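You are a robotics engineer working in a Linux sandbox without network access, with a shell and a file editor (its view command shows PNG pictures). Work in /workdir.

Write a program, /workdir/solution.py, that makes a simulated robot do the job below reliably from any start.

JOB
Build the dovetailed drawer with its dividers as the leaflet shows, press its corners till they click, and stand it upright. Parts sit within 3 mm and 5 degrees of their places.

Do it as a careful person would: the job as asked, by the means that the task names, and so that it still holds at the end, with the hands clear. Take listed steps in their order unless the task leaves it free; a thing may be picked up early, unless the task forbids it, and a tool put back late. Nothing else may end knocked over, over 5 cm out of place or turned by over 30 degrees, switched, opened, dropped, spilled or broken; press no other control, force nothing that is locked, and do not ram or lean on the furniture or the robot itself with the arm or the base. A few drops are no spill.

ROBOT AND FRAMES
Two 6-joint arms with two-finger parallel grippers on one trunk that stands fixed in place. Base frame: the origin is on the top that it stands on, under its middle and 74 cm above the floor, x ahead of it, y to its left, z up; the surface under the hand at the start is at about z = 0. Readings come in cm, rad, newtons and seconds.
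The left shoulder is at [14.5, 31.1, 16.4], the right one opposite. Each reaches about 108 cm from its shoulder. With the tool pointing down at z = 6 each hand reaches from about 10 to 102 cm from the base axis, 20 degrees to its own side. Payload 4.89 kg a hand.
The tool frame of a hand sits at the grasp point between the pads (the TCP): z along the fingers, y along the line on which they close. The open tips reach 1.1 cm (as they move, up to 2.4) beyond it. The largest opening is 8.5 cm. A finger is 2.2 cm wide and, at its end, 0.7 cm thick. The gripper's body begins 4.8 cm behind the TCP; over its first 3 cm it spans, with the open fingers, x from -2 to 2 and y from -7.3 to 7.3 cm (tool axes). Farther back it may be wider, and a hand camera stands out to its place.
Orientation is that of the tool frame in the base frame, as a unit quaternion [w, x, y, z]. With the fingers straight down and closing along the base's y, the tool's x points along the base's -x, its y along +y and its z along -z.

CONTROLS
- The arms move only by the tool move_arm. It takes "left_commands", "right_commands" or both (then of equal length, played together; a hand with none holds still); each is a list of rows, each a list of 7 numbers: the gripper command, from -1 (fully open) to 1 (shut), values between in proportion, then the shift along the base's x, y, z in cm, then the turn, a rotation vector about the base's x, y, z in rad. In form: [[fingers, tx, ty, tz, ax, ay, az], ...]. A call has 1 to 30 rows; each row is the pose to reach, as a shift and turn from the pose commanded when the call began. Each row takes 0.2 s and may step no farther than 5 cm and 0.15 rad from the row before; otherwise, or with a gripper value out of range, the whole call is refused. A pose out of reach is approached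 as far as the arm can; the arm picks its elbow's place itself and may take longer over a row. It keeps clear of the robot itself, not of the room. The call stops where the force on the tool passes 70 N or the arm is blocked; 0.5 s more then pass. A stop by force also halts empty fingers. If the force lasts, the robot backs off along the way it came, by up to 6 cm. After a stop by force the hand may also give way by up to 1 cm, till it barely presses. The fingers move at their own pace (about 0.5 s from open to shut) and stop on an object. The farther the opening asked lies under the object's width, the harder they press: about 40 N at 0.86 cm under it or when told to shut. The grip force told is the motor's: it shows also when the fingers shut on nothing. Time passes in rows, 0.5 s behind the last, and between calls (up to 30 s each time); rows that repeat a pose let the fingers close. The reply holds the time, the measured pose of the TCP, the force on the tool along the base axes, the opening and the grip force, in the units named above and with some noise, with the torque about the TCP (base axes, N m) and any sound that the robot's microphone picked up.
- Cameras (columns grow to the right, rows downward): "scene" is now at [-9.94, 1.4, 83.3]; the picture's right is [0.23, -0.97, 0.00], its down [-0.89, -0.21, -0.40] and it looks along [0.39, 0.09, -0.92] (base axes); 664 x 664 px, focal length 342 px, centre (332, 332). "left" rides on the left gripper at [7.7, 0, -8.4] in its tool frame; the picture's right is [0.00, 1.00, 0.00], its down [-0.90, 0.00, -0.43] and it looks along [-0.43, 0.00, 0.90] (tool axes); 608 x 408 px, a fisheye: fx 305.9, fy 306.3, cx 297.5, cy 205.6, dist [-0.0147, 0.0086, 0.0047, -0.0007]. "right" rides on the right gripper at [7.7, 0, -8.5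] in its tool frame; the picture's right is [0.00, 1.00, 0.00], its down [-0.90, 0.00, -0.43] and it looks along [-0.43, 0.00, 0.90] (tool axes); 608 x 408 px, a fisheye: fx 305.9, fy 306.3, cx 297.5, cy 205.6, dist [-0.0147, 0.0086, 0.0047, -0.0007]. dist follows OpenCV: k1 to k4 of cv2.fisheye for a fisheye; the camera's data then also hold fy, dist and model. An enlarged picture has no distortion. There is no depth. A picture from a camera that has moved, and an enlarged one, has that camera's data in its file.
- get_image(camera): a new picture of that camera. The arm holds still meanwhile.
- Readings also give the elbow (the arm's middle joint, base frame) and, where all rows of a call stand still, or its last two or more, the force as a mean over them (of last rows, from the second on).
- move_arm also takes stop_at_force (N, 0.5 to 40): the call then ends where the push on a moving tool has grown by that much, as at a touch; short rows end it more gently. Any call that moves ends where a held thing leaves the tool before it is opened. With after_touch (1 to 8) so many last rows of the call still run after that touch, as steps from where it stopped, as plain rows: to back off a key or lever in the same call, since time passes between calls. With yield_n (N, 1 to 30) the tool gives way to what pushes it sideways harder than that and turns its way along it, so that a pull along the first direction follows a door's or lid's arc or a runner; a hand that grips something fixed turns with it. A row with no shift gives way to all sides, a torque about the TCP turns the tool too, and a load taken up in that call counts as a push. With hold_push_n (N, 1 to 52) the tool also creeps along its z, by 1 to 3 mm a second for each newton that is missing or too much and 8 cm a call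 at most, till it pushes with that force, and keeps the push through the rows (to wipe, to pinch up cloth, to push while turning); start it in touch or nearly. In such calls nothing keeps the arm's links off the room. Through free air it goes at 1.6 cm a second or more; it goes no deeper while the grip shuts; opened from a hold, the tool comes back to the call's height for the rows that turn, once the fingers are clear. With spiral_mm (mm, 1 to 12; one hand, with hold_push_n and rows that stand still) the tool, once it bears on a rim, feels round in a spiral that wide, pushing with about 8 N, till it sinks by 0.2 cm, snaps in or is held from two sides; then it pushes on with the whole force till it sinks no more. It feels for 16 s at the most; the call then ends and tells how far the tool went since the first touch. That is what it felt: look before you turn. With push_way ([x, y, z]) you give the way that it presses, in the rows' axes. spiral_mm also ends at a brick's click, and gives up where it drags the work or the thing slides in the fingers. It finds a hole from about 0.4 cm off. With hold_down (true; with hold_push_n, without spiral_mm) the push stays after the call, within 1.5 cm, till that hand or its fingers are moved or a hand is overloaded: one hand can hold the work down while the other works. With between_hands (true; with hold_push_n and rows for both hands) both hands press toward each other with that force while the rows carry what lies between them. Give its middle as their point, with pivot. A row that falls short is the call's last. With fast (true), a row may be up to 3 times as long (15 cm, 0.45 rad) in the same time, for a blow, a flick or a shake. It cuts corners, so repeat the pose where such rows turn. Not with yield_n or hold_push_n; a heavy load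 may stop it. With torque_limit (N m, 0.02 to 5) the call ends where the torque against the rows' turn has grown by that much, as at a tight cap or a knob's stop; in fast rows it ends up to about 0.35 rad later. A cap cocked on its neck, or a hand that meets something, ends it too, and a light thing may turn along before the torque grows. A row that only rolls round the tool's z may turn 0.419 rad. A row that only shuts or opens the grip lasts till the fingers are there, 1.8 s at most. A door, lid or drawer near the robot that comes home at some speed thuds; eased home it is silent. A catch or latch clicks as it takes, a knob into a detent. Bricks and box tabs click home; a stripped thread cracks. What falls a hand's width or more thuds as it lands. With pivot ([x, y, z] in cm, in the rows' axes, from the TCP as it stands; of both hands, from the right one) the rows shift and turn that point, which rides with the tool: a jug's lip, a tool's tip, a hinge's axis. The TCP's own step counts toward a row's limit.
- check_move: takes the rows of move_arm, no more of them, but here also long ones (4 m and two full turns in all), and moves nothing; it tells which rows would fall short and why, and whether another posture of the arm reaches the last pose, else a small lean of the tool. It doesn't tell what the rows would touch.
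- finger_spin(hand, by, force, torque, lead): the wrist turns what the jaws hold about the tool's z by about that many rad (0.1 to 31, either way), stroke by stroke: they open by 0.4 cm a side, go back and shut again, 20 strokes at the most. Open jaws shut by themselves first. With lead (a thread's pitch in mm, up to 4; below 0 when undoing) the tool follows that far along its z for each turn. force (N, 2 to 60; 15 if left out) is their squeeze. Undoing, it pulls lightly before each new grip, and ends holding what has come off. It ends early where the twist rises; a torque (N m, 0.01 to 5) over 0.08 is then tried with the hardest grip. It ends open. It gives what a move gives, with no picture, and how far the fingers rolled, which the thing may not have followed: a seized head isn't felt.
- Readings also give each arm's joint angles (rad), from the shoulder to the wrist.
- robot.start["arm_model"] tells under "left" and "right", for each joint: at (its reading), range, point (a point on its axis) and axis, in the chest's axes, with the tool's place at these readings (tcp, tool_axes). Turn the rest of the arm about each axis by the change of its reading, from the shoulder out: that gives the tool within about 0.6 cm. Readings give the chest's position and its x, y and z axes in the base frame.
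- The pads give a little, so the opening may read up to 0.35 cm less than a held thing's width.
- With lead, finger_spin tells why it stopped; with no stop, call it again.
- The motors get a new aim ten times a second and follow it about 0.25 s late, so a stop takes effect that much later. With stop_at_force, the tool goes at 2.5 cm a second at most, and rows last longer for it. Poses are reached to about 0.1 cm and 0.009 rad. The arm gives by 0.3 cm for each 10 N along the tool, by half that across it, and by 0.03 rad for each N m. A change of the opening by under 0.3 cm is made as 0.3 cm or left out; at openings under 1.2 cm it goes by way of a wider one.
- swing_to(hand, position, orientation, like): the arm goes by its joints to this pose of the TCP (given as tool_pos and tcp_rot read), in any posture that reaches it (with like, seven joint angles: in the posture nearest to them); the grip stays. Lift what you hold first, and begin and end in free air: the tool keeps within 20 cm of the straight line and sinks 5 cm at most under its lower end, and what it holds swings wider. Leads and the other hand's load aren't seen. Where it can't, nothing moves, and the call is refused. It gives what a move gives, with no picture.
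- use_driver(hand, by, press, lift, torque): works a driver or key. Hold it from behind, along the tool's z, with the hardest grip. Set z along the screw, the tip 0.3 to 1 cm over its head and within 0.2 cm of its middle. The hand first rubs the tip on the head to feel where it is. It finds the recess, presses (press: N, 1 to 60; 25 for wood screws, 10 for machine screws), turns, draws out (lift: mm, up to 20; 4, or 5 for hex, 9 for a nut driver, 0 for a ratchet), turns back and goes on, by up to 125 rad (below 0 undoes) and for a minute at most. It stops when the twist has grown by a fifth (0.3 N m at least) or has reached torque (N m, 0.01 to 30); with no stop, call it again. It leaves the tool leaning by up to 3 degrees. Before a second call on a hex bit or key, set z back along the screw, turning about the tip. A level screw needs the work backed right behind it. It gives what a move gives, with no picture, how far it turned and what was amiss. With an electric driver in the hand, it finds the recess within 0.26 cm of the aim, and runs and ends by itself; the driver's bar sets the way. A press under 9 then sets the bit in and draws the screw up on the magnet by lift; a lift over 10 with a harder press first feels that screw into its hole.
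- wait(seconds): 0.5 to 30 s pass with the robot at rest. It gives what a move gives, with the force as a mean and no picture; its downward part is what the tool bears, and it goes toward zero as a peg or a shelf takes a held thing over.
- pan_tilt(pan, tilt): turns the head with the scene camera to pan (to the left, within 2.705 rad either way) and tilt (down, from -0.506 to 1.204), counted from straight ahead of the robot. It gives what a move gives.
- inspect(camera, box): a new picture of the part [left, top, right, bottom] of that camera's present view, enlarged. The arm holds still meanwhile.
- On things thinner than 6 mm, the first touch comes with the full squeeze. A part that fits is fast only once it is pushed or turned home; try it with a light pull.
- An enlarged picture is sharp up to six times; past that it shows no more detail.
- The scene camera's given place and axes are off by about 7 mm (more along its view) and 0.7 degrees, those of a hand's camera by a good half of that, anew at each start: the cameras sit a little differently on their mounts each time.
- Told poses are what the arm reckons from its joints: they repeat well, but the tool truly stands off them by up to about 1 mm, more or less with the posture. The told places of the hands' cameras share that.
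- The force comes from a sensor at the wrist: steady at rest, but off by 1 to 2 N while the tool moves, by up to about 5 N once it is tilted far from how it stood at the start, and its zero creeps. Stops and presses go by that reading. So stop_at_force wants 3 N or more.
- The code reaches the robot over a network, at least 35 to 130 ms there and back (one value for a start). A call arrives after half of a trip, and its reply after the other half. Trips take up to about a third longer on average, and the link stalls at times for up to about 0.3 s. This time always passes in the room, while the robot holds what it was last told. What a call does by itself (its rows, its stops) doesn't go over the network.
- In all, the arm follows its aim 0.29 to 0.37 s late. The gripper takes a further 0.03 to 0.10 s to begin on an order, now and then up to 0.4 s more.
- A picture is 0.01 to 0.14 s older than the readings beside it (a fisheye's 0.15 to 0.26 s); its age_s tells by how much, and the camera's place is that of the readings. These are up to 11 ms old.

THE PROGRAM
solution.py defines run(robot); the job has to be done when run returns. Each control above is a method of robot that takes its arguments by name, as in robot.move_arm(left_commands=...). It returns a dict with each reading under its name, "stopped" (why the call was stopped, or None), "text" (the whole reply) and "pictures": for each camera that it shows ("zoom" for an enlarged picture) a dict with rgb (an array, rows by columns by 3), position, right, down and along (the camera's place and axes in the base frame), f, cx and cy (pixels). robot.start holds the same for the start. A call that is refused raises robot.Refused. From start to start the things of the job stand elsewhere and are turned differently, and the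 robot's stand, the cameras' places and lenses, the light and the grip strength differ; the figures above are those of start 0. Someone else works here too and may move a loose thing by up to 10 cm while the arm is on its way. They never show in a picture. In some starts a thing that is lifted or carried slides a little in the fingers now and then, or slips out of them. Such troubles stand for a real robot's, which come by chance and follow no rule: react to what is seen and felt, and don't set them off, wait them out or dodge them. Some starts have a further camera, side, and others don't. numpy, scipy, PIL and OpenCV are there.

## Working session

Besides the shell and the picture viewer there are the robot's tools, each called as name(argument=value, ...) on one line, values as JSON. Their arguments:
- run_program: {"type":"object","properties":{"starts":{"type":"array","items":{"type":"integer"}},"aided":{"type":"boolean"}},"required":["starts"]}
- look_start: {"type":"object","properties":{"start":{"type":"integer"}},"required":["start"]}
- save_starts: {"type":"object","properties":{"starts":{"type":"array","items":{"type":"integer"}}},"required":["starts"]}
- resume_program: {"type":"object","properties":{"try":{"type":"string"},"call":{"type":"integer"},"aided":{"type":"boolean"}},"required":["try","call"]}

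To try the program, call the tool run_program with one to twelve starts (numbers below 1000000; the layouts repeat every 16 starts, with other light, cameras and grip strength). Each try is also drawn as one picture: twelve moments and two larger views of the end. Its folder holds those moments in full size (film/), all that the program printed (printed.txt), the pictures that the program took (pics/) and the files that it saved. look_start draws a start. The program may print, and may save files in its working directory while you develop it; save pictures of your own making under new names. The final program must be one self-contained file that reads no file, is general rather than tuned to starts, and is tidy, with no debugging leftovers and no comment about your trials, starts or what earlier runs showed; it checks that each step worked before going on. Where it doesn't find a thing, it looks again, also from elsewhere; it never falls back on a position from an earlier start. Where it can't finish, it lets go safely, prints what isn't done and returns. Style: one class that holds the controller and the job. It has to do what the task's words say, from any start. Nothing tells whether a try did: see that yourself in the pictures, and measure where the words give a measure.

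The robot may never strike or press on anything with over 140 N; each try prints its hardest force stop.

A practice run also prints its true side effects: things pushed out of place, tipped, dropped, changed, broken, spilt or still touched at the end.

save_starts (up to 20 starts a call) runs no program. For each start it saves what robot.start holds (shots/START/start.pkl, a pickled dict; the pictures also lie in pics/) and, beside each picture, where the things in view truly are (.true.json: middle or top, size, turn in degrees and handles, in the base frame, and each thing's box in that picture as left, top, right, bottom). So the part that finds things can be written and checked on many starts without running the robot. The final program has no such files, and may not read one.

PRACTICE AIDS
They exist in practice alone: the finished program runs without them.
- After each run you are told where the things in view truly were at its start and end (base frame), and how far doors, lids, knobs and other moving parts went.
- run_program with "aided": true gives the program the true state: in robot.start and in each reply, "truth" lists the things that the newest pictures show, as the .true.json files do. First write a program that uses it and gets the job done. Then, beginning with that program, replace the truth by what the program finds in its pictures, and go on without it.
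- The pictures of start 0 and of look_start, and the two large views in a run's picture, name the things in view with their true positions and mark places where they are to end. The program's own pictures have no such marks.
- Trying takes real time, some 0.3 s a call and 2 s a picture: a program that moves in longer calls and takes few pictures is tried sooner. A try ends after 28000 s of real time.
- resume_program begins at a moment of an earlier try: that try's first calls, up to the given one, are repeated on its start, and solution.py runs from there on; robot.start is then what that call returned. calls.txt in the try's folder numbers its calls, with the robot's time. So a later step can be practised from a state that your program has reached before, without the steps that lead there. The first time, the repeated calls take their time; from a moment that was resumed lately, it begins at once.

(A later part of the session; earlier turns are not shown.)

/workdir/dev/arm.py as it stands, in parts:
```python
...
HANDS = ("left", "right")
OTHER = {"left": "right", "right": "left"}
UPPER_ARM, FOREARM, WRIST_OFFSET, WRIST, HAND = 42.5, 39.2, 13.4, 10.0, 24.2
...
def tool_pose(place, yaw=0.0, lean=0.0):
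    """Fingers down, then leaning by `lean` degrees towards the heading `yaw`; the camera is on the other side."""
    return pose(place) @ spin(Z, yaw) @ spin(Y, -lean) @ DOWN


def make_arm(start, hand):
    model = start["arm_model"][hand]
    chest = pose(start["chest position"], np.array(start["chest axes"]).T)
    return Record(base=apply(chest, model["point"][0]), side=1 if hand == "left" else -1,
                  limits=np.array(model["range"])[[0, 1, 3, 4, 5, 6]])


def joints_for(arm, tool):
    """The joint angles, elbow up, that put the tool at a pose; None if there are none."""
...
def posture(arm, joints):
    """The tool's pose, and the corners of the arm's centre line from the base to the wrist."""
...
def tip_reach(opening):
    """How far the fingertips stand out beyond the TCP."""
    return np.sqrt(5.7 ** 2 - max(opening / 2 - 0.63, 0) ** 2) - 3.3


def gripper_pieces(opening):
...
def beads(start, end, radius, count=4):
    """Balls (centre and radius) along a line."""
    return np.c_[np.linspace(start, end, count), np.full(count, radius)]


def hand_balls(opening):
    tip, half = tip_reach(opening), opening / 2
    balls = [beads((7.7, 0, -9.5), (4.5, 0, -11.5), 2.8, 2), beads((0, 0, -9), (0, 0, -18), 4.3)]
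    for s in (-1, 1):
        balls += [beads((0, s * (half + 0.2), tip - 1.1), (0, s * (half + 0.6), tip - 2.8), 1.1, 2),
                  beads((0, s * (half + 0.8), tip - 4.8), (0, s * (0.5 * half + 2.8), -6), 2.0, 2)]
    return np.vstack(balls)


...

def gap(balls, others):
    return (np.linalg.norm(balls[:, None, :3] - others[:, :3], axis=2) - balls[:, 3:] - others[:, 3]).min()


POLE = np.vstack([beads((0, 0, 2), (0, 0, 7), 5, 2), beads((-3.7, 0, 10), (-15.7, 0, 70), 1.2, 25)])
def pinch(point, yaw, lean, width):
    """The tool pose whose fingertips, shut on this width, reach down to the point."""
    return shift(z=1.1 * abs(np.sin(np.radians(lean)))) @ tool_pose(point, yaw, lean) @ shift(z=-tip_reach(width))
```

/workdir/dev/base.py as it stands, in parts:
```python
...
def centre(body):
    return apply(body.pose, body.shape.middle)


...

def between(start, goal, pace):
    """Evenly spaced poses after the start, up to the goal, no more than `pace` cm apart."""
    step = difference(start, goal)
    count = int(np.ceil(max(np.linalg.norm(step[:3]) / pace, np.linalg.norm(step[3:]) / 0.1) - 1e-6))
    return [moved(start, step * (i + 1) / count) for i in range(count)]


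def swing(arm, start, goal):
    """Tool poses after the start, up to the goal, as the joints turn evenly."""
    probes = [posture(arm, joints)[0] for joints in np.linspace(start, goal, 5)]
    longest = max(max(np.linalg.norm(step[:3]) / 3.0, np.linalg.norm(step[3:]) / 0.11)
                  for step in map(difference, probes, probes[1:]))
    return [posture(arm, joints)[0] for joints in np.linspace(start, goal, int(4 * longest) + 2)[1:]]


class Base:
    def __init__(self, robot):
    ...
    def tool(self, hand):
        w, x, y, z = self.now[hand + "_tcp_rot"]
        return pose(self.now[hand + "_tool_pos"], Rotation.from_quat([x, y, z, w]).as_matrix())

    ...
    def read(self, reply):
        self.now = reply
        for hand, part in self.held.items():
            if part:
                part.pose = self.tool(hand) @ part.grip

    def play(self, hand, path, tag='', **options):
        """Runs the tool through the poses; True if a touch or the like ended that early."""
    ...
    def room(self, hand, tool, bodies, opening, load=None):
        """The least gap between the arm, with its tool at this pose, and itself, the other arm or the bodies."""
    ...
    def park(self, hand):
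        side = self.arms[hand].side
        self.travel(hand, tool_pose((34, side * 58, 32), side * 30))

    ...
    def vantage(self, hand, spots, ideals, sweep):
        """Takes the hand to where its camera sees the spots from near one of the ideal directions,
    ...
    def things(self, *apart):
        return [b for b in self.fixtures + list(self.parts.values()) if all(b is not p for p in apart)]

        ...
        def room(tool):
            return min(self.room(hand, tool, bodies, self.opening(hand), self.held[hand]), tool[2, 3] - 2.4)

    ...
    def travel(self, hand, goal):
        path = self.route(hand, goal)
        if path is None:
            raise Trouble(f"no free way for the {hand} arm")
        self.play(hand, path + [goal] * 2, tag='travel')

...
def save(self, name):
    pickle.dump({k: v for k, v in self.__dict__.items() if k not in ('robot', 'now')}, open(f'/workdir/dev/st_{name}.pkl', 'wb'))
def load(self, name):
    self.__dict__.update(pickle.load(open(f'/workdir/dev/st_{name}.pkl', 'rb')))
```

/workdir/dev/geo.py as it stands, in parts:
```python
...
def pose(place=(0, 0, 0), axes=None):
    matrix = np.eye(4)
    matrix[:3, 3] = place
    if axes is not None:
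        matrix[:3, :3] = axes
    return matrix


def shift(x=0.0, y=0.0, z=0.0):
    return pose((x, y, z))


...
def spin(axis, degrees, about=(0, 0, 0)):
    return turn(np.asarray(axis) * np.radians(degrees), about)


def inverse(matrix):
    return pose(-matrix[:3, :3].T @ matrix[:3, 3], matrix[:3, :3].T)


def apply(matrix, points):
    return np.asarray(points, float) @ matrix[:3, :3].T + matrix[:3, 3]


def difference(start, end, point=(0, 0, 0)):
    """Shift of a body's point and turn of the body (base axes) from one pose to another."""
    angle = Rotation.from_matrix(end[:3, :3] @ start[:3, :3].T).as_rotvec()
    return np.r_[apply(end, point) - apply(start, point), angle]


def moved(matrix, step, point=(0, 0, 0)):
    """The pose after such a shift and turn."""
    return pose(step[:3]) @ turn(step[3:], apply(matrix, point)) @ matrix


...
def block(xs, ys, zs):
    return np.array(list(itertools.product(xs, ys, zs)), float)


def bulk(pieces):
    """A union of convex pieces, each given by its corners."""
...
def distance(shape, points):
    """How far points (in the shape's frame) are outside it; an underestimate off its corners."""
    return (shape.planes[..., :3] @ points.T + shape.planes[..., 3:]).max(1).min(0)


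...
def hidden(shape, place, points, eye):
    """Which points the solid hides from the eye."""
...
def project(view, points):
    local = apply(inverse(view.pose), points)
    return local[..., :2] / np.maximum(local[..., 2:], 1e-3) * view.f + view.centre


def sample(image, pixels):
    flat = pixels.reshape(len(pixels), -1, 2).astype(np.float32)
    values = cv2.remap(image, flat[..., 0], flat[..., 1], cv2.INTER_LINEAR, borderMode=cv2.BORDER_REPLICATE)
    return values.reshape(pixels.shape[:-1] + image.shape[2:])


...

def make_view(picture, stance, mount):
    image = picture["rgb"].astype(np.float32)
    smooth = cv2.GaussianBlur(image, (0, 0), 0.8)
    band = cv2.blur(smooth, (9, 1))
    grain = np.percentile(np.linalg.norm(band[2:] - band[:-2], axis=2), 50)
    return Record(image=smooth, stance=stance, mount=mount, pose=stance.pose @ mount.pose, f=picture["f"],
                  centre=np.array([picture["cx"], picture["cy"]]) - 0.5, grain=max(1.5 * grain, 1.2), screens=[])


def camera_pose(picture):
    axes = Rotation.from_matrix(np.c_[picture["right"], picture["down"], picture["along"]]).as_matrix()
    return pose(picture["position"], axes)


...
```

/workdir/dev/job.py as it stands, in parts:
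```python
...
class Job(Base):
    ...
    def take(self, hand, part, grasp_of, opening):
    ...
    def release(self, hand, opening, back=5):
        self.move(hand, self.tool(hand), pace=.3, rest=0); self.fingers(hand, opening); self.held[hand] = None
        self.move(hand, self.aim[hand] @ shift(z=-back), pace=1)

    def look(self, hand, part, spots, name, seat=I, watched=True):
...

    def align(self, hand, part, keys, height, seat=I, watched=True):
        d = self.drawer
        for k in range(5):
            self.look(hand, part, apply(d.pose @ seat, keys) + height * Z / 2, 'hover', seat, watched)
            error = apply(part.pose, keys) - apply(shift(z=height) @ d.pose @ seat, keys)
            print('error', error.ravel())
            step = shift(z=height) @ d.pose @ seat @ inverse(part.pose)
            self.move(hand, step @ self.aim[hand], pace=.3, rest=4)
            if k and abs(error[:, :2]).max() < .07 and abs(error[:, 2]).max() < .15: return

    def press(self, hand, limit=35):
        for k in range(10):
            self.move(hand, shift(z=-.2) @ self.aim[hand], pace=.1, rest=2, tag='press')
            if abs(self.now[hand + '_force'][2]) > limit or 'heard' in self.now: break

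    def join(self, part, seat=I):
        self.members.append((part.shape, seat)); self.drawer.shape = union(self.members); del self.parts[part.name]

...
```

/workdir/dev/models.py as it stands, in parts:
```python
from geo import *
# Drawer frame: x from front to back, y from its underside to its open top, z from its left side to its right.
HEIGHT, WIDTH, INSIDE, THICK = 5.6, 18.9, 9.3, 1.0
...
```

```bash
cd /workdir/dev && python3 - <<'EOF'
s=open('job.py').read()
a=s.index("    def align("); b=s.index("    def press(")
s=s[:a]+'''    def come_down(self, hand, goal):
        """Reaches the goal with every joint coming from the same side, so that their friction tells alike."""
        arm = self.arms[hand]
        joints, above = (joints_for(arm, tool) for tool in (goal, shift(z=1) @ goal))
        start = posture(arm, above + np.where(above < joints - 0.002, -1, 1) * [0.005, 0, 0, 0.008, 0.012, 0.016])[0]
        self.play(hand, between(self.aim[hand], start, 0.7) + [start] + between(start, goal, 0.3) + [goal] * 2, tag='come')

    def align(self, hand, part, keys, height, seat=I, watched=True):
        d = self.drawer
        for k in range(4):
            self.look(hand, part, (apply(part.pose, keys) + apply(shift(z=height) @ d.pose @ seat, keys)) / 2, 'hover', seat, watched)
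            goal = shift(z=height) @ d.pose @ seat
            errors = [apply(part.pose, keys) - apply(goal, keys)]
            while (abs(errors[-1]) > [.04, .04, .15]).any() and len(errors) < 6:
                step = difference(part.pose, goal, part.shape.middle) * (1 if abs(errors[-1][:, :2]).max() > .1 else .6)
                self.come_down(hand, moved(part.pose, step, part.shape.middle) @ inverse(part.pose) @ self.aim[hand])
                errors.append(apply(part.pose, keys) - apply(goal, keys))
            print('errors', np.array(errors).reshape(len(errors), -1))
            if abs(errors[0]).max() < .3: return

    def sink(self, hand, part, seat):
        def height(): return centre(part)[2] - apply(self.drawer.pose @ seat, part.shape.middle)[2]
        for attempt in range(4):
            top = self.aim[hand]
            first = min(1.2, height())
            self.play(hand, between(top, shift(z=-first) @ top, .12) + between(shift(z=-first) @ top, shift(z=-height() - .3) @ top, .25), stop_at_force=4, tag='sink')
            print('height', height())
            if height() < .25: return True
            here = shift(z=-.12) @ self.aim[hand]
            self.play(hand, [pose(.1 * np.array([np.cos(a), np.sin(a), 0])) @ here for a in np.arange(12) * np.pi / 4] + [here], tag='wiggle')
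        return False

'''+s[b:]
open('job.py','w').write(s)
EOF
cd .. && cat > solution.py <<'EOF'
import sys
sys.path.insert(0,'/workdir/dev')
from job import *
def run(robot):
    s=Job(robot); load(s,'j'); d=s.drawer; h='right'; s.aim[h]=s.tool(h)
    seats={'long 2':shift(0,1.385,DADOS[1])@spin(X,-90),'short 1':shift(SLOTS[0],1.385,WIDTH/2)@spin(X,-90)@spin(Z,90),'short 2':shift(SLOTS[1],1.385,WIDTH/2)@spin(X,-90)@spin(Z,90)}
    for name in seats:
        p=s.parts[name]; half=p.shape.box[:,0].max()
        def grasp(p,off,lean,flip): return p.pose@pinch((off,0,2.1),flip,lean,.6)
        opts=[]
        for k in itertools.product((0,),(0,-15,15,-30,30),(0,180)):
          for twist in (0,180):
            seat=seats[name]@spin(Z,twist)
            g=grasp(p,*k); pl=d.pose@seat@inverse(p.pose)@g
            r=[s.room(h,t,s.things(*s.parts.values()),2.4) for t in (g,shift(z=8)@g,pl,shift(z=5)@pl)]
            opts.append((min(r+[1])-.01*abs(k[1])-.05*abs(k[0])-.01*np.linalg.norm(difference(g,pl)[3:]),k,twist,np.round(r,1)))
        opts.sort(key=lambda o:-o[0]); print(opts[0])
        k=opts[0][1]; seat=seats[name]@spin(Z,opts[0][2])
        s.park('left')
        s.take(h,p,lambda p:grasp(p,*k),2.4)
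        s.travel(h,shift(z=7.5)@d.pose@seat@inverse(p.grip))
        keys=np.array([(-half,0,0),(half,0,0)])
        w=s.vantage('left',apply(d.pose@seat,keys)+4.5*Z,np.array([[0,.8,.6],[0,-.8,.6]])@(d.pose@seat)[:3,:3].T,[d.pose@seat@inverse(p.grip)])
        s.align(h,p,keys,4.6,seat,w)
        s.sink(h,p,seat)
        s.press(h,8)
        s.look(h,p,apply(d.pose@seat,keys)+4*Z,'pressed',seat,w)
        s.release(h,2.4); s.join(p,seat)
    s.park('left'); s.park('right')
    save(s,'k')
EOF
```

```text
(no output)
```

resume_program(try="034_start0", call=307)

```text
start 0: the program ran to its end; ended at 791 s after 132 calls; force stops 0; side effects: none; picture: runs/037_start0/film.png
truly, at the start (base frame, cm): left drawer side middle [31.9, 9.3, 0.7], turned 156.0 degrees; drawer bottom middle [45.2, -27.3, 9.9], turned 101.0 degrees; long divider middle [21.2, -14.1, 2.9], turned 13.0 degrees; short divider middle [22.8, -21.5, 2.9], turned 13.0 degrees; long divider middle [22.0, -17.8, 2.9], turned 13.0 degrees; short divider middle [23.7, -25.2, 2.9], turned 13.0 degrees; drawer front middle [30.4, 31.5, 1.5], turned -86.0 degrees; drawer back middle [29.2, 40.9, 0.5], turned -84.0 degrees; right drawer side middle [25.7, 57.0, 0.5], turned 140.0 degrees; drawer leaflet middle [62.9, 20.1, 13.3], turned -76.0 degrees; bottom holder middle [45.0, -27.3, 1.7], turned 11.0 degrees; carpenter pencil middle [70.0, 52.0, 0.4], turned 75.0 degrees; board holder middle [22.4, -19.6, 1.4], turned -77.0 degrees
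truly, at the end (base frame, cm): left drawer side middle [28.7, 12.4, 3.0], turned 0.0 degrees; drawer bottom middle [29.1, 3.4, 1.4], turned 0.0 degrees; long divider middle [28.9, 6.2, 3.5], turned 0.0 degrees; short divider middle [25.8, 3.3, 3.5], turned 91.0 degrees; long divider middle [29.0, 0.4, 3.5], turned 0.0 degrees; short divider middle [32.2, 3.3, 3.5], turned 90.0 degrees; drawer front middle [18.2, 3.3, 3.0], turned 0.0 degrees; drawer back middle [38.8, 3.5, 3.0], turned 0.0 degrees; right drawer side middle [28.9, -5.6, 3.0], turned 0.0 degrees
02] F[-0.4, 0.4, 0.4] T[-0.05, -0.06, 0.01] w0.61  
errors [[ 0.029  0.034  2.844 -0.011  0.033  2.857]
 [-0.003 -0.022  1.161 -0.042 -0.022  1.079]
 [ 0.014  0.037  0.46  -0.025  0.036  0.521]
 [-0.008 -0.072  0.221  0.001 -0.072  0.139]
 [ 0.035  0.04   0.042  0.067  0.04   0.079]
 [-0.016 -0.04  -0.018  0.016 -0.039  0.018]]
shares [0.75, 0.76]
   fit 64 hover short 2 [32.169  3.287  8.14 ] [-0.15 -0.2  90.45] share 0.73 190 [0.02  0.021 0.021 0.001 0.002 0.001]
   fit 64 hover left side [28.784  3.299  3.002] [89.9   0.29  0.4 ] share 0.72 381 [0.023 0.021 0.017 0.001 0.002 0.001]
rel [-0.008  4.649  0.046  0.002  0.     0.003]
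errors [[-0.007 -0.034  0.03  -0.01  -0.034  0.068]]
 751.7 r sink p[32.17, 3.24, 10.22] e[-0.01, -0.08, 4.16] F[-0.1, 0.4, 0.4] T[-0.09, -0.02, 0.02] w0.61 stopped in row 7 (right hand): the force 
height 4.128579776787095
 755.0 r wiggle p[32.12, 3.33, 10.13] e[-0.05, 0.09, 0.03] F[0.2, 0.5, -0.1] T[-0.07, 0.03, 0.03] w0.61  
 760.5 r sink p[32.2, 3.35, 6.07] e[0.03, 0.11, 0.31] F[-0.1, 0.5, 0.2] T[-0.05, -0.03, 0.0] w0.61 stopped in row 23 (right hand): the forc 
height -0.020936445938844805
 762.0 r press p[32.22, 3.29, 6.09] e[0.02, -0.06, 0.22] F[-0.1, -1.2, 4.4] T[0.21, 0.06, 0.03] w0.61  
 763.5 r press p[32.23, 3.31, 6.06] e[0.03, -0.04, 0.39] F[-0.8, -1.5, 7.3] T[0.15, 0.07, 0.04] w0.61  
 765.0 r press p[32.22, 3.31, 6.06] e[0.02, -0.04, 0.59] F[0.1, -2.0, 12.5] T[0.09, 0.02, 0.04] w0.61  
shares [0.69, 0.69]
   fit 65 pressed short 2 [32.214  3.389  3.478] [-0.52 -0.51 90.53] share 0.68 200 [0.021 0.022 0.016 0.001 0.004 0.001]
   fit 65 pressed left side [28.81   3.322  3.017] [89.95  0.25  0.44] share 0.76 619 [0.021 0.021 0.015 0.001 0.001 0.001]
rel [ 0.005 -0.031 -0.041  0.001  0.002  0.009]
 769.8 r  p[32.2, 3.27, 6.08] e[-0.02, -0.04, 0.02] F[0.4, 1.3, 1.1] T[0.06, 0.01, -0.03] w0.61  
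 770.9 r fingers p[32.2, 3.28, 6.08] e[-0.02, -0.03, 0.02] F[0.0, 0.2, 0.4] T[-0.05, 0.0, 0.02] w2.39  
 772.7 r  p[32.16, 3.28, 11.06] e[-0.01, -0.02, 0.0] F[0.2, 0.2, -0.4] T[-0.04, 0.01, 0.0] w2.39  
 778.4 l travel p[47.85, 38.61, 35.36] e[-0.09, 0.08, -0.09] F[0.3, 0.4, -0.5] T[-0.11, 0.07, 0.03] w8.51  
 782.9 l travel p[33.94, 57.98, 31.96] e[-0.06, -0.02, -0.04] F[0.1, 0.4, -0.4] T[-0.06, 0.0, -0.01] w8.51  
 788.5 r travel p[42.06, -50.58, 29.08] e[-0.09, -0.05, 0.02] F[0.0, 0.5, 0.3] T[-0.08, -0.01, 0.0] w2.39  
 790.7 r travel p[34.02, -58.07, 32.02] e[0.02, -0.07, 0.02] F[0.4, 0.5, -0.3] T[-0.07, 0.05, 0.01] w2.39
```

```bash
cd /workdir && grep -E "sink|height|wiggle|vantage|^rel|TROUBLE|heard" runs/037_start0/printed.txt | cut -c1-150; ls runs/037_start0/film | head -20
```

```text
vantage [ 0.138 22.18  -3.883] -135 0.6
rel [ 0.006  7.489 -0.045 -0.003  0.006 -0.011]
rel [-0.006  4.617  0.045 -0.001  0.006  0.001]
 592.1 r sink p[28.93, 0.48, 10.2] e[-0.01, 0.07, 4.08] F[0.0, 0.0, 0.9] T[-0.06, -0.05, -0.02] w0.61 stopped in row 7 (right hand): the force 
height 4.086705810597997
 595.4 r wiggle p[28.92, 0.48, 10.12] e[-0.01, 0.0, 0.04] F[-0.1, -0.5, 0.1] T[-0.1, -0.03, 0.0] w0.61  
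 600.9 r sink p[28.93, 0.44, 6.02] e[0.0, -0.04, 0.25] F[0.4, 0.5, 0.9] T[-0.05, -0.02, 0.01] w0.61 stopped in row 23 (right hand): the forc 
height -0.09333286861430956
rel [ 0.024 -0.105  0.029  0.004 -0.001 -0.001]
vantage [13.103 22.117  9.658] -135 0.6
rel [-0.065  6.891 -0.011  0.002 -0.     0.001]
rel [-0.007  4.298 -0.027 -0.012 -0.004 -0.007]
rel [-0.009  4.545  0.006 -0.005 -0.005  0.001]
 683.3 r sink p[25.81, 3.29, 6.87] e[0.0, 0.04, 0.01] F[-0.1, 0.4, 0.6] T[-0.1, -0.01, 0.01] w0.61  
 684.4 r sink p[25.82, 3.29, 6.87] e[0.01, 0.04, 0.25] F[0.2, 0.4, 0.9] T[-0.1, 0.02, 0.02] w0.61 stopped in row 1 (right hand): the force 
height -0.07530508230266264
rel [ 0.052 -0.06  -0.077  0.007 -0.004  0.021]
vantage [26.903 20.772  9.759] 0 0.64
rel [ 0.035  7.45  -0.012  0.001  0.002 -0.01 ]
rel [-0.008  4.649  0.046  0.002  0.     0.003]
 751.7 r sink p[32.17, 3.24, 10.22] e[-0.01, -0.08, 4.16] F[-0.1, 0.4, 0.4] T[-0.09, -0.02, 0.02] w0.61 stopped in row 7 (right hand): the force 
height 4.128579776787095
 755.0 r wiggle p[32.12, 3.33, 10.13] e[-0.05, 0.09, 0.03] F[0.2, 0.5, -0.1] T[-0.07, 0.03, 0.03] w0.61  
 760.5 r sink p[32.2, 3.35, 6.07] e[0.03, 0.11, 0.31] F[-0.1, 0.5, 0.2] T[-0.05, -0.03, 0.0] w0.61 stopped in row 23 (right hand): the forc 
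height -0.020936445938844805
rel [ 0.005 -0.031 -0.041  0.001  0.002  0.009]
00_531s.png
01_559s.png
02_559s.png
03_590s.png
04_623s.png
05_656s.png
06_656s.png
07_692s.png
08_731s.png
09_771s.png
10_771s.png
11_791s.png
```

View /workdir/runs/037_start0/film.png

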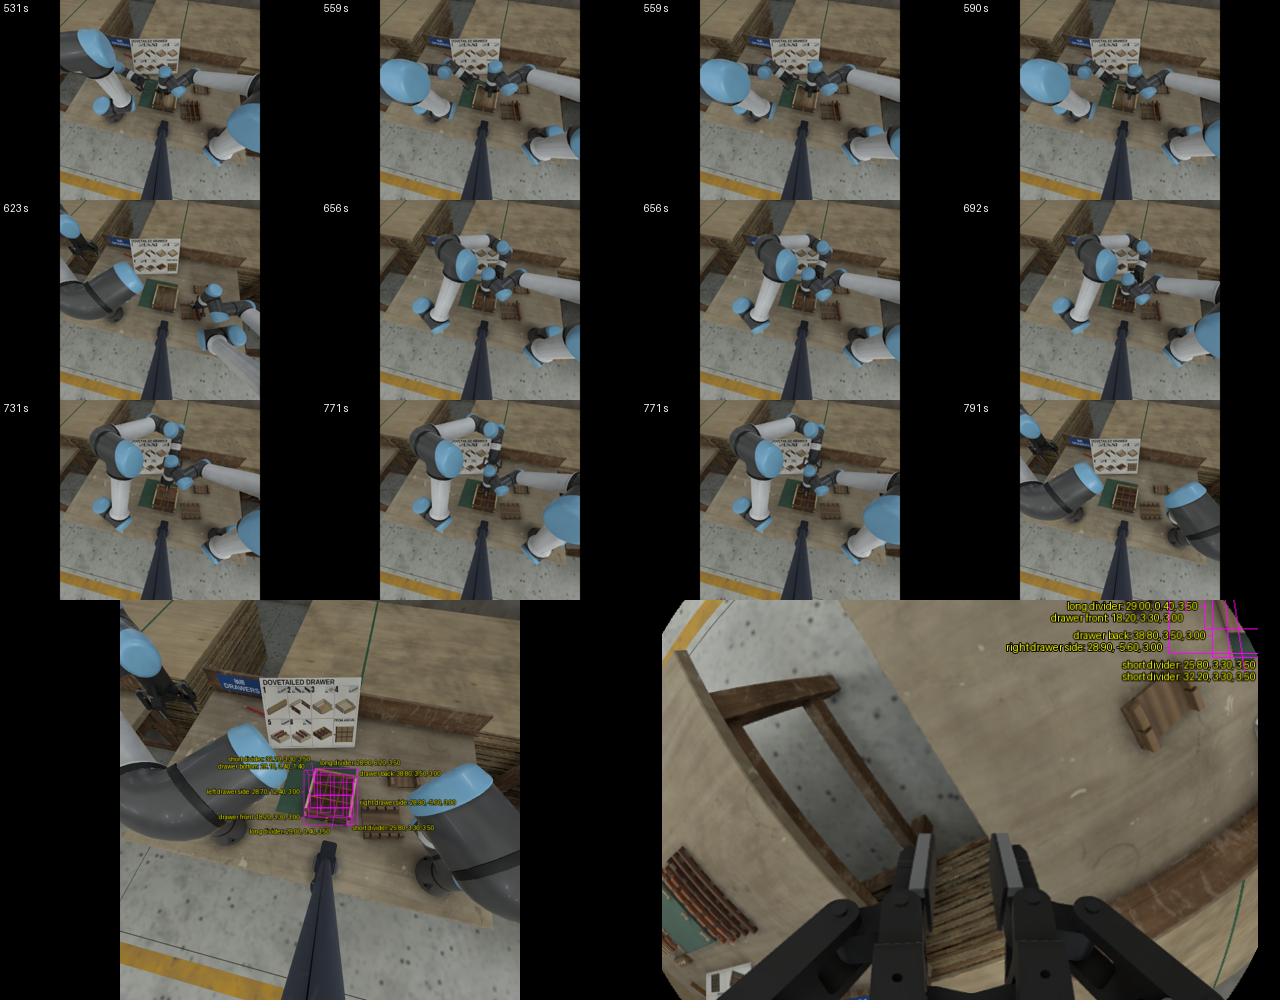

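```bash
cd /workdir/dev && python3 truth.py; python3 - <<'EOF'
import pickle,numpy as np
for n in range(16):
    s=pickle.load(open(f'/workdir/shots/{n}/start.pkl','rb')); p=s['pictures']['scene']
    print(n,s['left_tool_pos'],s['right_tool_pos'],np.round(p['position'],1),s['head pan, tilt'],round(p['f']),p['rgb'].shape[:2],s['pictures']['left']['rgb'].shape[:2],round(s['pictures']['left']['f']),round(s['pictures']['right']['f']),s['chest position'])
print(s['pictures']['left'].keys(), s.keys())
EOF
```

```text
0 (30.5, 11.7) boardho(22,-20,-77) back(29,41,-84) bottom(45,-27,101) front(30,32,-86) leaflet(63,20,-76) leftsid(32,9,156) rightsi(26,57,140)
1 (32.5, 0) back(37,33,-90) bottom(61,-25,69) front(22,22,-93) leaflet(67,7,-88) leftsid(30,-3,150) rightsi(30,46,166)
2 (32, 10.5) back(32,44,-86) bottom(54,-24,65) front(29,31,-84) leaflet(66,20,-87) leftsid(19,12,145) rightsi(29,61,156)
3 (30.6, 0.8) boardho(28,-30,-61) back(25,35,-77) bottom(44,-34,93) front(24,22,-91) leaflet(63,-1,-96) leftsid(33,-4,-129) rightsi(37,47,172)
4 (31.4, 9.4) back(28,40,-96) bottom(46,-28,79) front(30,31,-81) leaflet(69,15,-90) leftsid(31,17,-4) rightsi(26,55,32)
5 (26, -4.2) back(36,25,-94) bottom(44,-38,91) front(33,17,-84) leaflet(64,-15,-88) leftsid(32,-8,-158) rightsi(23,38,13)
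6 (32.2, 0) back(27,34,-109) bottom(45,-32,108) front(35,21,-78) leaflet(67,-9,-89) leftsid(32,5,180) rightsi(46,50,-29)
7 (32.1, 0) back(35,34,-77) bottom(37,-38,61) front(26,19,-85) leaflet(66,-8,-96) leftsid(32,3,-4) rightsi(36,52,-165)
8 (26.9, -9.8) boardho(24,-38,-94) back(23,20,-93) bottom(44,-47,92) front(16,10,-88) leaflet(63,-11,-97) leftsid(33,-18,-48) rightsi(26,30,174)
9 (33.1, 10.1) boardho(20,-20,-89) back(32,42,-94) bottom(49,-22,97) front(38,33,-82) leaflet(64,14,-92) leftsid(30,12,166) rightsi(38,53,-163)
10 (30.5, 18.8) boardho(30,-11,-111) back(31,54,-86) bottom(53,-12,118) front(27,43,-83) leaflet(61,29,-71) leftsid(32,14,119) rightsi(25,71,-75)
11 (33, 9.5) boardho(22,-18,-57) back(26,41,-105) bottom(44,-20,90) front(34,31,-87) leaflet(67,8,-87) leftsid(40,14,-70) rightsi(28,59,-87)
12 (33.6, -9.8) back(27,25,-98) bottom(51,-41,75) front(31,12,-93) leaflet(70,-8,-90) leftsid(46,-16,-142) rightsi(26,37,-16)
13 (31.8, 0) boardho(27,-30,-68) back(24,30,-96) bottom(59,-27,110) front(22,20,-84) leaflet(64,11,-84) leftsid(27,-8,-54) rightsi(38,43,-153)
14 (30, 19.6) boardho(21,-4,-91) back(31,51,-92) bottom(49,-13,74) front(24,42,-88) leftsid(35,13,162) rightsi(25,66,128)
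15 (32, 0.4) boardho(30,-31,-80) back(30,30,-90) bottom(48,-27,71) front(34,21,-99) leaflet(70,-8,-89) leftsid(35,-4,-20) rightsi(34,46,-65)
0 [49.51, 58.91, 31.46] [47.48, 0.57, 24.31] [-9.9  1.4 83.3] [0.227, 1.159] 342 (664, 664) (408, 608) 306 306 [0.01, 0.01, 16.4]
1 [62.25, 31.47, 25.43] [54.15, -14.64, 29.95] [-9.7  0.8 83.4] [0.124, 1.145] 279 (664, 664) (408, 608) 306 306 [0.01, 0.0, 16.41]
2 [46.02, 49.94, 27.12] [46.89, 7.23, 26.16] [-9.4  1.8 83.8] [0.265, 1.077] 248 (664, 664) (408, 608) 306 306 [-0.01, -0.0, 16.41]
3 [49.82, 25.77, 27.54] [50.39, -24.71, 30.8] [-8.9  0.1 84.1] [0.014, 1.037] 332 (664, 664) (408, 608) 306 306 [0.02, -0.0, 16.38]
4 [39.17, 48.47, 30.76] [47.42, 1.98, 30.79] [-9.7  1.2 83.5] [0.182, 1.131] 291 (664, 664) (408, 608) 306 306 [-0.0, -0.01, 16.39]
5 [59.72, 20.93, 34.49] [61.6, -36.0, 29.05] [-9.8 -0.1 83.3] [-0.014, 1.168] 289 (664, 664) (408, 608) 306 306 [0.01, -0.01, 16.39]
6 [61.12, 36.99, 32.39] [61.01, -16.51, 26.69] [-9.1  0.4 83.9] [0.056, 1.072] 276 (664, 664) (408, 608) 306 306 [0.01, -0.01, 16.4]
7 [49.21, 33.24, 31.31] [54.51, -13.19, 29.92] [-9.3  0.  83.5] [0.003, 1.103] 264 (664, 664) (408, 608) 306 306 [-0.0, -0.0, 16.41]
8 [55.97, 3.29, 33.53] [51.28, -28.1, 27.21] [-9.  -1.1 84.1] [-0.152, 1.047] 291 (664, 664) (408, 608) 306 306 [0.01, 0.01, 16.41]
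9 [48.53, 56.7, 30.25] [47.53, -0.31, 28.18] [-10.1   1.3  83.2] [0.222, 1.183] 252 (664, 664) (408, 608) 306 306 [-0.0, -0.0, 16.4]
10 [34.83, 90.55, 29.84] [47.35, 3.61, 28.04] [-9.4  2.7 84.1] [0.391, 1.04] 335 (664, 664) (408, 608) 306 306 [-0.01, -0.01, 16.4]
11 [44.65, 49.76, 26.73] [47.43, 2.33, 31.96] [-9.3  2.  84. ] [0.286, 1.059] 302 (664, 664) (408, 608) 306 306 [-0.01, 0.01, 16.4]
12 [59.71, 13.7, 24.58] [19.23, -74.91, 24.55] [-9.2 -0.5 83.8] [-0.077, 1.082] 292 (664, 664) (408, 608) 306 306 [0.02, 0.01, 16.41]
13 [53.35, 17.4, 28.18] [57.98, -31.32, 30.64] [-8.6  0.5 84.4] [0.073, 0.998] 266 (664, 664) (408, 608) 306 306 [-0.01, -0.0, 16.4]
14 [35.57, 52.2, 26.54] [38.82, 1.6, 33.9] [-9.9  2.5 83.6] [0.386, 1.115] 307 (664, 664) (408, 608) 306 306 [-0.01, 0.02, 16.4]
15 [58.07, 21.36, 34.36] [53.54, -16.96, 33.45] [-9.2  0.8 83.9] [0.108, 1.073] 277 (664, 664) (408, 608) 306 306 [-0.01, -0.01, 16.4]
dict_keys(['position', 'right', 'down', 'along', 'f', 'cx', 'cy', 'fy', 'dist', 'model', 'age_s', 'rgb']) dict_keys(['stopped', 'text', 'clock', 'left_tool_pos', 'left_tcp_rot', 'left_force', 'left_ft_torque', 'left_gripper_width', 'left_grasp_force', 'left_joint angles', 'left_elbow', 'right_tool_pos', 'right_tcp_rot', 'right_force', 'right_ft_torque', 'right_gripper_width', 'right_grasp_force', 'right_joint angles', 'right_elbow', 'chest position', 'chest axes', 'head pan, tilt', 'pictures', 'arm_model'])
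```

```bash
mkdir -p /workdir/src && cd /workdir/src && cp ../dev/geo.py a_geo.py && python3 - <<'EOF'
s=open('/workdir/dev/arm.py').read().replace("from geo import *\n","")
a=s.index("def hand_balls"); b=s.index("def gap(")
s=s[:a]+'''def finger_balls(opening):
    tip, half = tip_reach(opening), opening / 2
    return np.vstack([[(-0.6, s * (half + 0.35), tip - 0.55, 0.55), (0.6, s * (half + 0.35), tip - 0.55, 0.55),
                       (0, s * (half + 0.3), tip - 2, 1.1), (0, s * (half + 0.6), tip - 3.3, 1.2),
                       (0, s * (half + 0.8), tip - 4.8, 2), (0, s * (half / 2 + 2.8), -6, 2)] for s in (-1, 1)])


def arm_balls(arm, joints, opening):
    """Balls that fill the arm, by its sections."""
    tool, c = posture(arm, joints)
    lateral, link, along = (c[1] - c[0]) / WRIST_OFFSET, (c[6] - c[5]) / WRIST, tool[:3, 2]

    def on_tool(balls):
        return np.c_[apply(tool, balls[:, :3]), balls[:, 3]]

    return Record(root=np.vstack([beads(c[0] - 14 * Z, c[0] + 2 * Z, 6, 5),
                                  beads(c[1] - 9.6 * lateral, c[1] + 2.4 * lateral, 6),
                                  beads(c[1] + 0.4 * lateral, c[2] + 0.4 * lateral, 5, 13)]),
                  forearm=np.vstack([beads(c[2], c[3] - 3 * lateral, 6.5, 3), beads(c[3], c[4], 4.5, 8)]),
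                  wrist=np.vstack([beads(c[4] - 1.3 * lateral, c[5] - 0.7 * lateral, 4),
                                   beads(c[5] - link, c[6] + link, 4), beads(c[6] - 2 * along, c[6] + 6 * along, 4, 3)]),
                  camera=on_tool(beads((7.7, 0, -9.5), (4.5, 0, -11.5), 2.8, 2)),
                  palm=on_tool(beads((0, 0, -9), (0, 0, -18), 4.3)), fingers=on_tool(finger_balls(opening)))


'''+s[b:]
s+='''

def between(start, goal, pace):
    """Evenly spaced poses after the start, up to the goal, no more than `pace` cm apart."""
    step = difference(start, goal)
    count = int(np.ceil(max(np.linalg.norm(step[:3]) / pace, np.linalg.norm(step[3:]) / 0.1) - 1e-6))
    return [moved(start, step * (i + 1) / count) for i in range(count)]


def swing(arm, start, goal):
    """Tool poses after the start, up to the goal, as the joints turn evenly."""
    probes = [posture(arm, joints)[0] for joints in np.linspace(start, goal, 5)]
    longest = max(max(np.linalg.norm(step[:3]) / 3.0, np.linalg.norm(step[3:]) / 0.11)
                  for step in map(difference, probes, probes[1:]))
    return [posture(arm, joints)[0] for joints in np.linspace(start, goal, int(4 * longest) + 2)[1:]]
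'''
open('b_arm.py','w').write(s)
s=open('/workdir/dev/models.py').read().replace("from geo import *\n","")
open('c_models.py','w').write(s)
EOF
cat > d_robot.py <<'EOF'

# ---------------------------------------------------------------- the robot at work

E = np.eye(6)


class Trouble(Exception):
    """A step did not go as it should."""


def centre(body):
    return apply(body.pose, body.shape.middle)


def corners(body):
    return apply(body.pose, body.shape.box)


class DrawerBuilder:
    def __init__(self, robot):
        self.robot, self.now = robot, robot.start
        self.arms = {hand: make_arm(robot.start, hand) for hand in HANDS}
        self.aim = {hand: self.tool(hand) for hand in HANDS}
        self.jaw = {hand: -1.0 for hand in HANDS}
        self.held = {hand: None for hand in HANDS}
        self.cameras = {hand: Record(lens=robot.start["pictures"][hand], pose=np.eye(4), told=np.eye(4),
                                     eye=inverse(self.tool(hand)) @ camera_pose(robot.start["pictures"][hand]),
                                     doubt=[0.4, 0.4, 0.7] + [0.007] * 3) for hand in HANDS}
        self.parts, self.fixtures, self.drawer, self.clicks = {}, [], None, 0

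    # ------------------------------------------------------------ moving

    def tool(self, hand):
        w, x, y, z = self.now[hand + "_tcp_rot"]
        return pose(self.now[hand + "_tool_pos"], Rotation.from_quat([x, y, z, w]).as_matrix())

    def opening(self, hand):
        return self.now[hand + "_gripper_width"]

    def force(self, hand):
        return np.array(self.now.get(hand + "_mean force", self.now[hand + "_force"]))

    def read(self, reply):
        self.now = reply
        self.clicks += str(reply.get("heard")).count("snap")
        for hand, part in self.held.items():
            if part:
                part.pose = self.tool(hand) @ part.grip

    def play(self, hand, path, guard=None):
        """Runs the tool through the poses; True if a touch of `guard` newtons ended that early."""
        options = {"stop_at_force": guard} if guard else {}
        for k in range(0, len(path), 28):
            stretch = path[k:k + 28]
            rows = [[self.jaw[hand]] + difference(self.aim[hand], tool).tolist() for tool in stretch]
            self.read(self.robot.move_arm(**{hand + "_commands": rows}, **options))
            miss = difference(stretch[-1], self.tool(hand))
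            give = 0.05 * np.linalg.norm(self.force(hand))
            short = np.linalg.norm(miss[:3]) > 0.4 + give or np.linalg.norm(miss[3:]) > 0.03 + 0.1 * give
            stopped = self.now["stopped"]
            self.aim[hand] = self.tool(hand) if stopped or short else stretch[-1]
            if stopped or short:
                if guard and stopped and "left the tool" not in stopped:
                    return True
                raise Trouble(f"the {hand} arm did not get through ({stopped or 'out of reach'})")
        return False

    def move(self, hand, goal, pace=1.0, guard=None):
        return self.play(hand, between(self.aim[hand], goal, pace) + [goal] * 2, guard)

    def fingers(self, hand, opening):
        command = float(np.clip(1 - opening / 4.25, -1, 1))
        if command != self.jaw[hand]:
            self.jaw[hand] = command
            self.play(hand, [self.aim[hand]])

    def things(self, *apart):
        return [body for body in self.fixtures + list(self.parts.values()) if all(body is not other for other in apart)]

    def arm_body(self, hand, tool):
        """An arm as an obstacle, with the distance that the robot keeps from itself."""
        sections = vars(arm_balls(self.arms[hand], joints_for(self.arms[hand], tool), self.opening(hand)))
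        return Record(balls=np.vstack([balls + [0, 0, 0, 2 if name == "camera" else 4] for name, balls in sections.items()]))

    def obstacles(self, hand, *apart):
        """All that stands in this hand's way, the other arm included, but for the given parts."""
        return [self.arm_body(OTHER[hand], self.aim[OTHER[hand]])] + self.things(self.held[hand], *apart)

    def room(self, hand, tool, bodies, opening, load=None, handled=()):
        """The least gap between the arm, with its tool at this pose, and itself or the bodies.
        The fingers may come close to those that are handled."""
        arm = self.arms[hand]
        joints = joints_for(arm, tool)
        if joints is None or (abs(joints - arm.limits.mean(1)) > np.ptp(arm.limits, axis=1) / 2 - 0.06).any():
            return -np.inf
        mine = arm_balls(arm, joints, opening)
        stiff = np.vstack([mine.wrist + [0, 0, 0, 1], mine.camera, mine.palm])
        outer, trunk = np.vstack([stiff, mine.fingers]), np.vstack([mine.root, POLE])
        if (outer[:, 2] - outer[:, 3]).min() < -0.1 or abs(np.cos(joints[4])) > 0.83 or joints[2] < 0.25:
            return -np.inf
        gaps = [gap(np.vstack([mine.wrist, mine.palm, mine.fingers]), trunk) - 4,
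                gap(mine.camera, np.vstack([trunk, mine.forearm])) - 2.2]
        if load is not None:
            points = apply(tool @ load.grip, load.shape.points[::6])
            outer = np.vstack([outer, np.c_[points, np.zeros(len(points))]])
            gaps += [points[:, 2].min(), gap(outer, trunk)]
        outer = np.vstack([outer, mine.forearm])
        for body, balls in [(body, outer) for body in bodies] + [(body, stiff) for body in handled]:
            if hasattr(body, "balls"):
                gaps.append(gap(balls, body.balls))
            else:
                gaps.append((distance(body.shape, apply(inverse(body.pose), balls[:, :3])) - balls[:, 3]).min())
        return min(gaps)

    def route(self, hand, goal, tries=400):
        """Poses that lead to the goal by the joints: detours grow from both ends till they meet."""
        arm, bodies = self.arms[hand], self.obstacles(hand)

        def room(tool):
            return min(self.room(hand, tool, bodies, self.opening(hand), self.held[hand]), tool[2, 3] - 2.4)

        def wanted(tool):
            return min(2.5, *(spare + 0.15 * np.linalg.norm(tool[:3, 3] - place) for place, spare in ends))

        def free(start, end):
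            path = swing(arm, start, end)
            return all(room(tool) >= wanted(tool) for offset in (2, 0, 3, 1) for tool in path[offset::4])

        ends = [(tool[:3, 3], room(tool) - 0.3) for tool in (self.aim[hand], goal)]
        if ends[1][1] < -0.3:
            return None
        trees = [[[joints_for(arm, tool)]] for tool in (self.aim[hand], goal)]
        dice = np.random.default_rng(0)
        for attempt in range(tries):
            mine, others = trees[attempt % 2], trees[1 - attempt % 2]
            branch = mine[dice.integers(len(mine))]
            if attempt:
                step = dice.normal([0, 0, 8, 0, 0, 0], [5, 5, 5, 0.15, 0.15, 0.15]) * dice.uniform(0.3, 1.5)
                joints = joints_for(arm, moved(posture(arm, branch[-1])[0], step))
                if joints is None or not free(branch[-1], joints):
                    continue
                branch = branch + [joints]
                mine.append(branch)
            partner = max(others, key=lambda other: posture(arm, other[-1])[0][2, 3] * dice.random())
            if free(branch[-1], partner[-1]):
                stops, path = (partner + branch[::-1]) if attempt % 2 else (branch + partner[::-1]), []
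                while len(stops) > 1:
                    last = next(k for k in range(len(stops) - 1, 0, -1) if k == 1 or free(stops[0], stops[k]))
                    path += swing(arm, stops[0], stops[last])
                    stops = stops[last:]
                return path
        return None

    def travel(self, hand, goal):
        path = self.route(hand, goal)
        if path is None:
            raise Trouble(f"there is no free way for the {hand} arm")
        self.play(hand, path + [goal] * 2)

    def parking(self, hand):
        return tool_pose((34, self.arms[hand].side * 60, 35), self.arms[hand].side * 30)

    def park(self, hand):
        if np.linalg.norm(difference(self.aim[hand], self.parking(hand))) > 0.5:
            self.travel(hand, self.parking(hand))

    # ------------------------------------------------------------ seeing

    def screens(self, tools):
        return [Record(shape=bulk(gripper_pieces(self.opening(hand))), pose=tool) for hand, tool in tools.items()]

    def view(self, hand, points, margin=10):
        """An enlarged picture of the points by a hand's camera."""
        camera = self.cameras[hand]
        lens, size = camera.lens, camera.lens["rgb"].shape[1::-1]
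        local = apply(inverse(self.tool(hand) @ camera.eye @ camera.pose), points)
        radius = np.hypot(local[:, 0], local[:, 1])
        angle = np.arctan2(radius, local[:, 2])
        bent = angle * np.polyval(list(lens["dist"][::-1]) + [1], angle ** 2) / np.maximum(radius, 1e-9)
        pixels = np.clip(local[:, :2] * bent[:, None] * lens["f"] + [lens["cx"], lens["cy"]], 0, size)
        middle, half = (pixels.max(0) + pixels.min(0)) / 2, np.maximum(np.ptp(pixels, axis=0) / 2 + margin, 50)
        box = np.clip([middle - half, middle + half], 0, size).astype(int).ravel().tolist()
        view = make_view(self.robot.inspect(camera=hand, box=box)["pictures"]["zoom"], camera, 0.01)
        view.screens = self.screens({side: self.tool(side) for side in HANDS})
        return view

    def vantage(self, hand, spots, ideals, ranges, watched=(), sweep=()):
        """Takes the hand to where its camera sees the spots from near one of the ideal directions, past all
        but the watched things and clear of the other arm's poses in `sweep`; False if there is no such place."""
        other, middle, arm = OTHER[hand], spots.mean(0), self.arms[hand]
        self.fingers(hand, 8.5)
        bodies = self.obstacles(hand) + [self.arm_body(other, tool) for tool in sweep]
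        screens = self.screens({other: self.tool(other)}) + self.things(*watched)
        fingers, mount = self.screens({hand: np.eye(4)})[0].shape, inverse(self.cameras[hand].eye)
        rolls = [spin(Z, roll) @ spin(X, -9) for roll in range(0, 360, 45)]
        present, options = joints_for(arm, self.aim[hand]), []
        for azimuth, elevation in itertools.product(range(0, 360, 15), (10, 20, 32, 45, 58, 70, 82)):
            axes = spin(Z, azimuth) @ spin(Y, 90 + elevation)
            angle = np.arccos(np.clip(max(ideals @ -axes[:3, 2]), -1, 1))
            for far, roll in itertools.product(ranges if angle < 0.7 else (), rolls):
                eye = pose(middle - far * axes[:3, 2]) @ axes @ roll
                joints, local = joints_for(arm, eye @ mount), apply(inverse(eye), spots)
                if joints is not None and (abs(local[:, :2]) < local[:, 2:] * [1.0, 0.65]).all():
                    options.append((angle + far / 50 + 0.06 * abs(joints - present).max(), eye))
        routes = 0
        for _, eye in sorted(options, key=lambda option: option[0]):
            tool = eye @ mount
            if self.room(hand, tool, bodies, 8.5) < 2 or any(
                    hidden(body.shape, body.pose, spots, eye[:3, 3]).any()
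                    for body in screens + [Record(shape=fingers, pose=tool)]):
                continue
            path, routes = self.route(hand, tool, 80), routes + 1
            if path:
                self.play(hand, path + [tool] * 2)
            if path or routes == 8:
                return bool(path)
        return False
EOF
python3 - <<'EOF'
s=open('/workdir/src/a_geo.py').read()
a=s.index("def make_view"); b=s.index("def camera_pose")
s=s[:a]+'''def stance_doubt(spread):
    return [spread] * 3 + [spread / 35] * 3


def make_view(picture, mount, spread):
    """A picture with its camera, whose told place may be off by `spread` cm on top of the mount's error."""
    smooth = cv2.GaussianBlur(picture["rgb"].astype(np.float32), (0, 0), 0.8)
    band = cv2.blur(smooth, (9, 1))
    grain = np.percentile(np.linalg.norm(band[2:] - band[:-2], axis=2), 50)
    told = camera_pose(picture)
    return Record(image=smooth, stance=Record(pose=told, told=told, doubt=stance_doubt(spread)), mount=mount,
                  pose=told @ mount.pose, f=picture["f"], centre=np.array([picture["cx"], picture["cy"]]) - 0.5,
                  grain=max(1.5 * grain, 1.2), screens=[], maps={})


'''+s[b:]
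open('/workdir/src/a_geo.py','w').write(s)
EOF
cat > /workdir/build.py <<'EOF'
import sys,glob
text=''.join(open(f).read().rstrip('\n')+'\n\n' for f in sorted(glob.glob('/workdir/src/[a-h]_*.py'))).rstrip('\n')+'\n'
open('/workdir/dev/final.py','w').write(text)
for extra in sys.argv[1:]: text+='\n\n'+open(f'/workdir/src/{extra}.py').read()
open('/workdir/solution.py','w').write(text)
EOF
cat > x_collect.py <<'EOF'
import pickle
def run(robot):
    s=DrawerBuilder(robot)
    for h in HANDS: s.move(h,shift(z=max(0,36-s.aim[h][2,3]))@s.aim[h],2.5)
    s.fixtures=[Record(shape=bulk([block((5,120),(-120,120),(-1,20)),block((50,120),(-120,120),(0,28))]),pose=np.eye(4))]
    for h in HANDS: s.park(h)
    pics=[]; orig=robot.inspect
    def spy(**k):
        r=orig(**k); pics.append((k['camera'],r['pictures']['zoom'],{h:s.tool(h) for h in HANDS})); return r
    robot.inspect=spy
    p=robot.get_image(camera='scene')['pictures']['scene']; pics.append(('scene',p,None))
    v=make_view(p,Record(pose=np.eye(4)),1)
    grid=np.stack(np.meshgrid(np.arange(8,56,.5),np.arange(-40,45,.5),0,indexing='ij'),-1)[:,:,0]
    r,g,b=np.moveaxis(sample(v.image,project(v,grid)),2,0)
    pts=grid[(g>1.2*r)&(g>1.03*b)][:,:2]
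    mat=(np.percentile(pts,2,axis=0)+np.percentile(pts,98,axis=0))/2; print('mat',mat,len(pts))
    box=project(v,block((48,80),(mat[1]-40,mat[1]+40),(0,28)))
    robot.inspect(camera='scene',box=np.clip([box.min(0),box.max(0)],0,664).astype(int).ravel().tolist())
    for h,dx,dy in (('left',0,50),('left',0,25),('left',0,0),('right',-6,-30),('right',17,-32)):
        c=np.r_[mat+(dx,dy),0]
        ok=s.vantage(h,c+block((-13,13),(-13,13),[0]),np.array([Z]),(46,50),s.fixtures)
        print(h,ok,np.round(s.tool(h)[:3,3]),round(s.now['clock']))
        s.view(h,c+block((-20,20),(-20,20),[0]),0)
        if dy==0: s.park(h)
    pickle.dump(pics,open('survey.pkl','wb'))
EOF
cd /workdir && python3 build.py x_collect && python3 -c "import solution"
```

```text
(no output)
```

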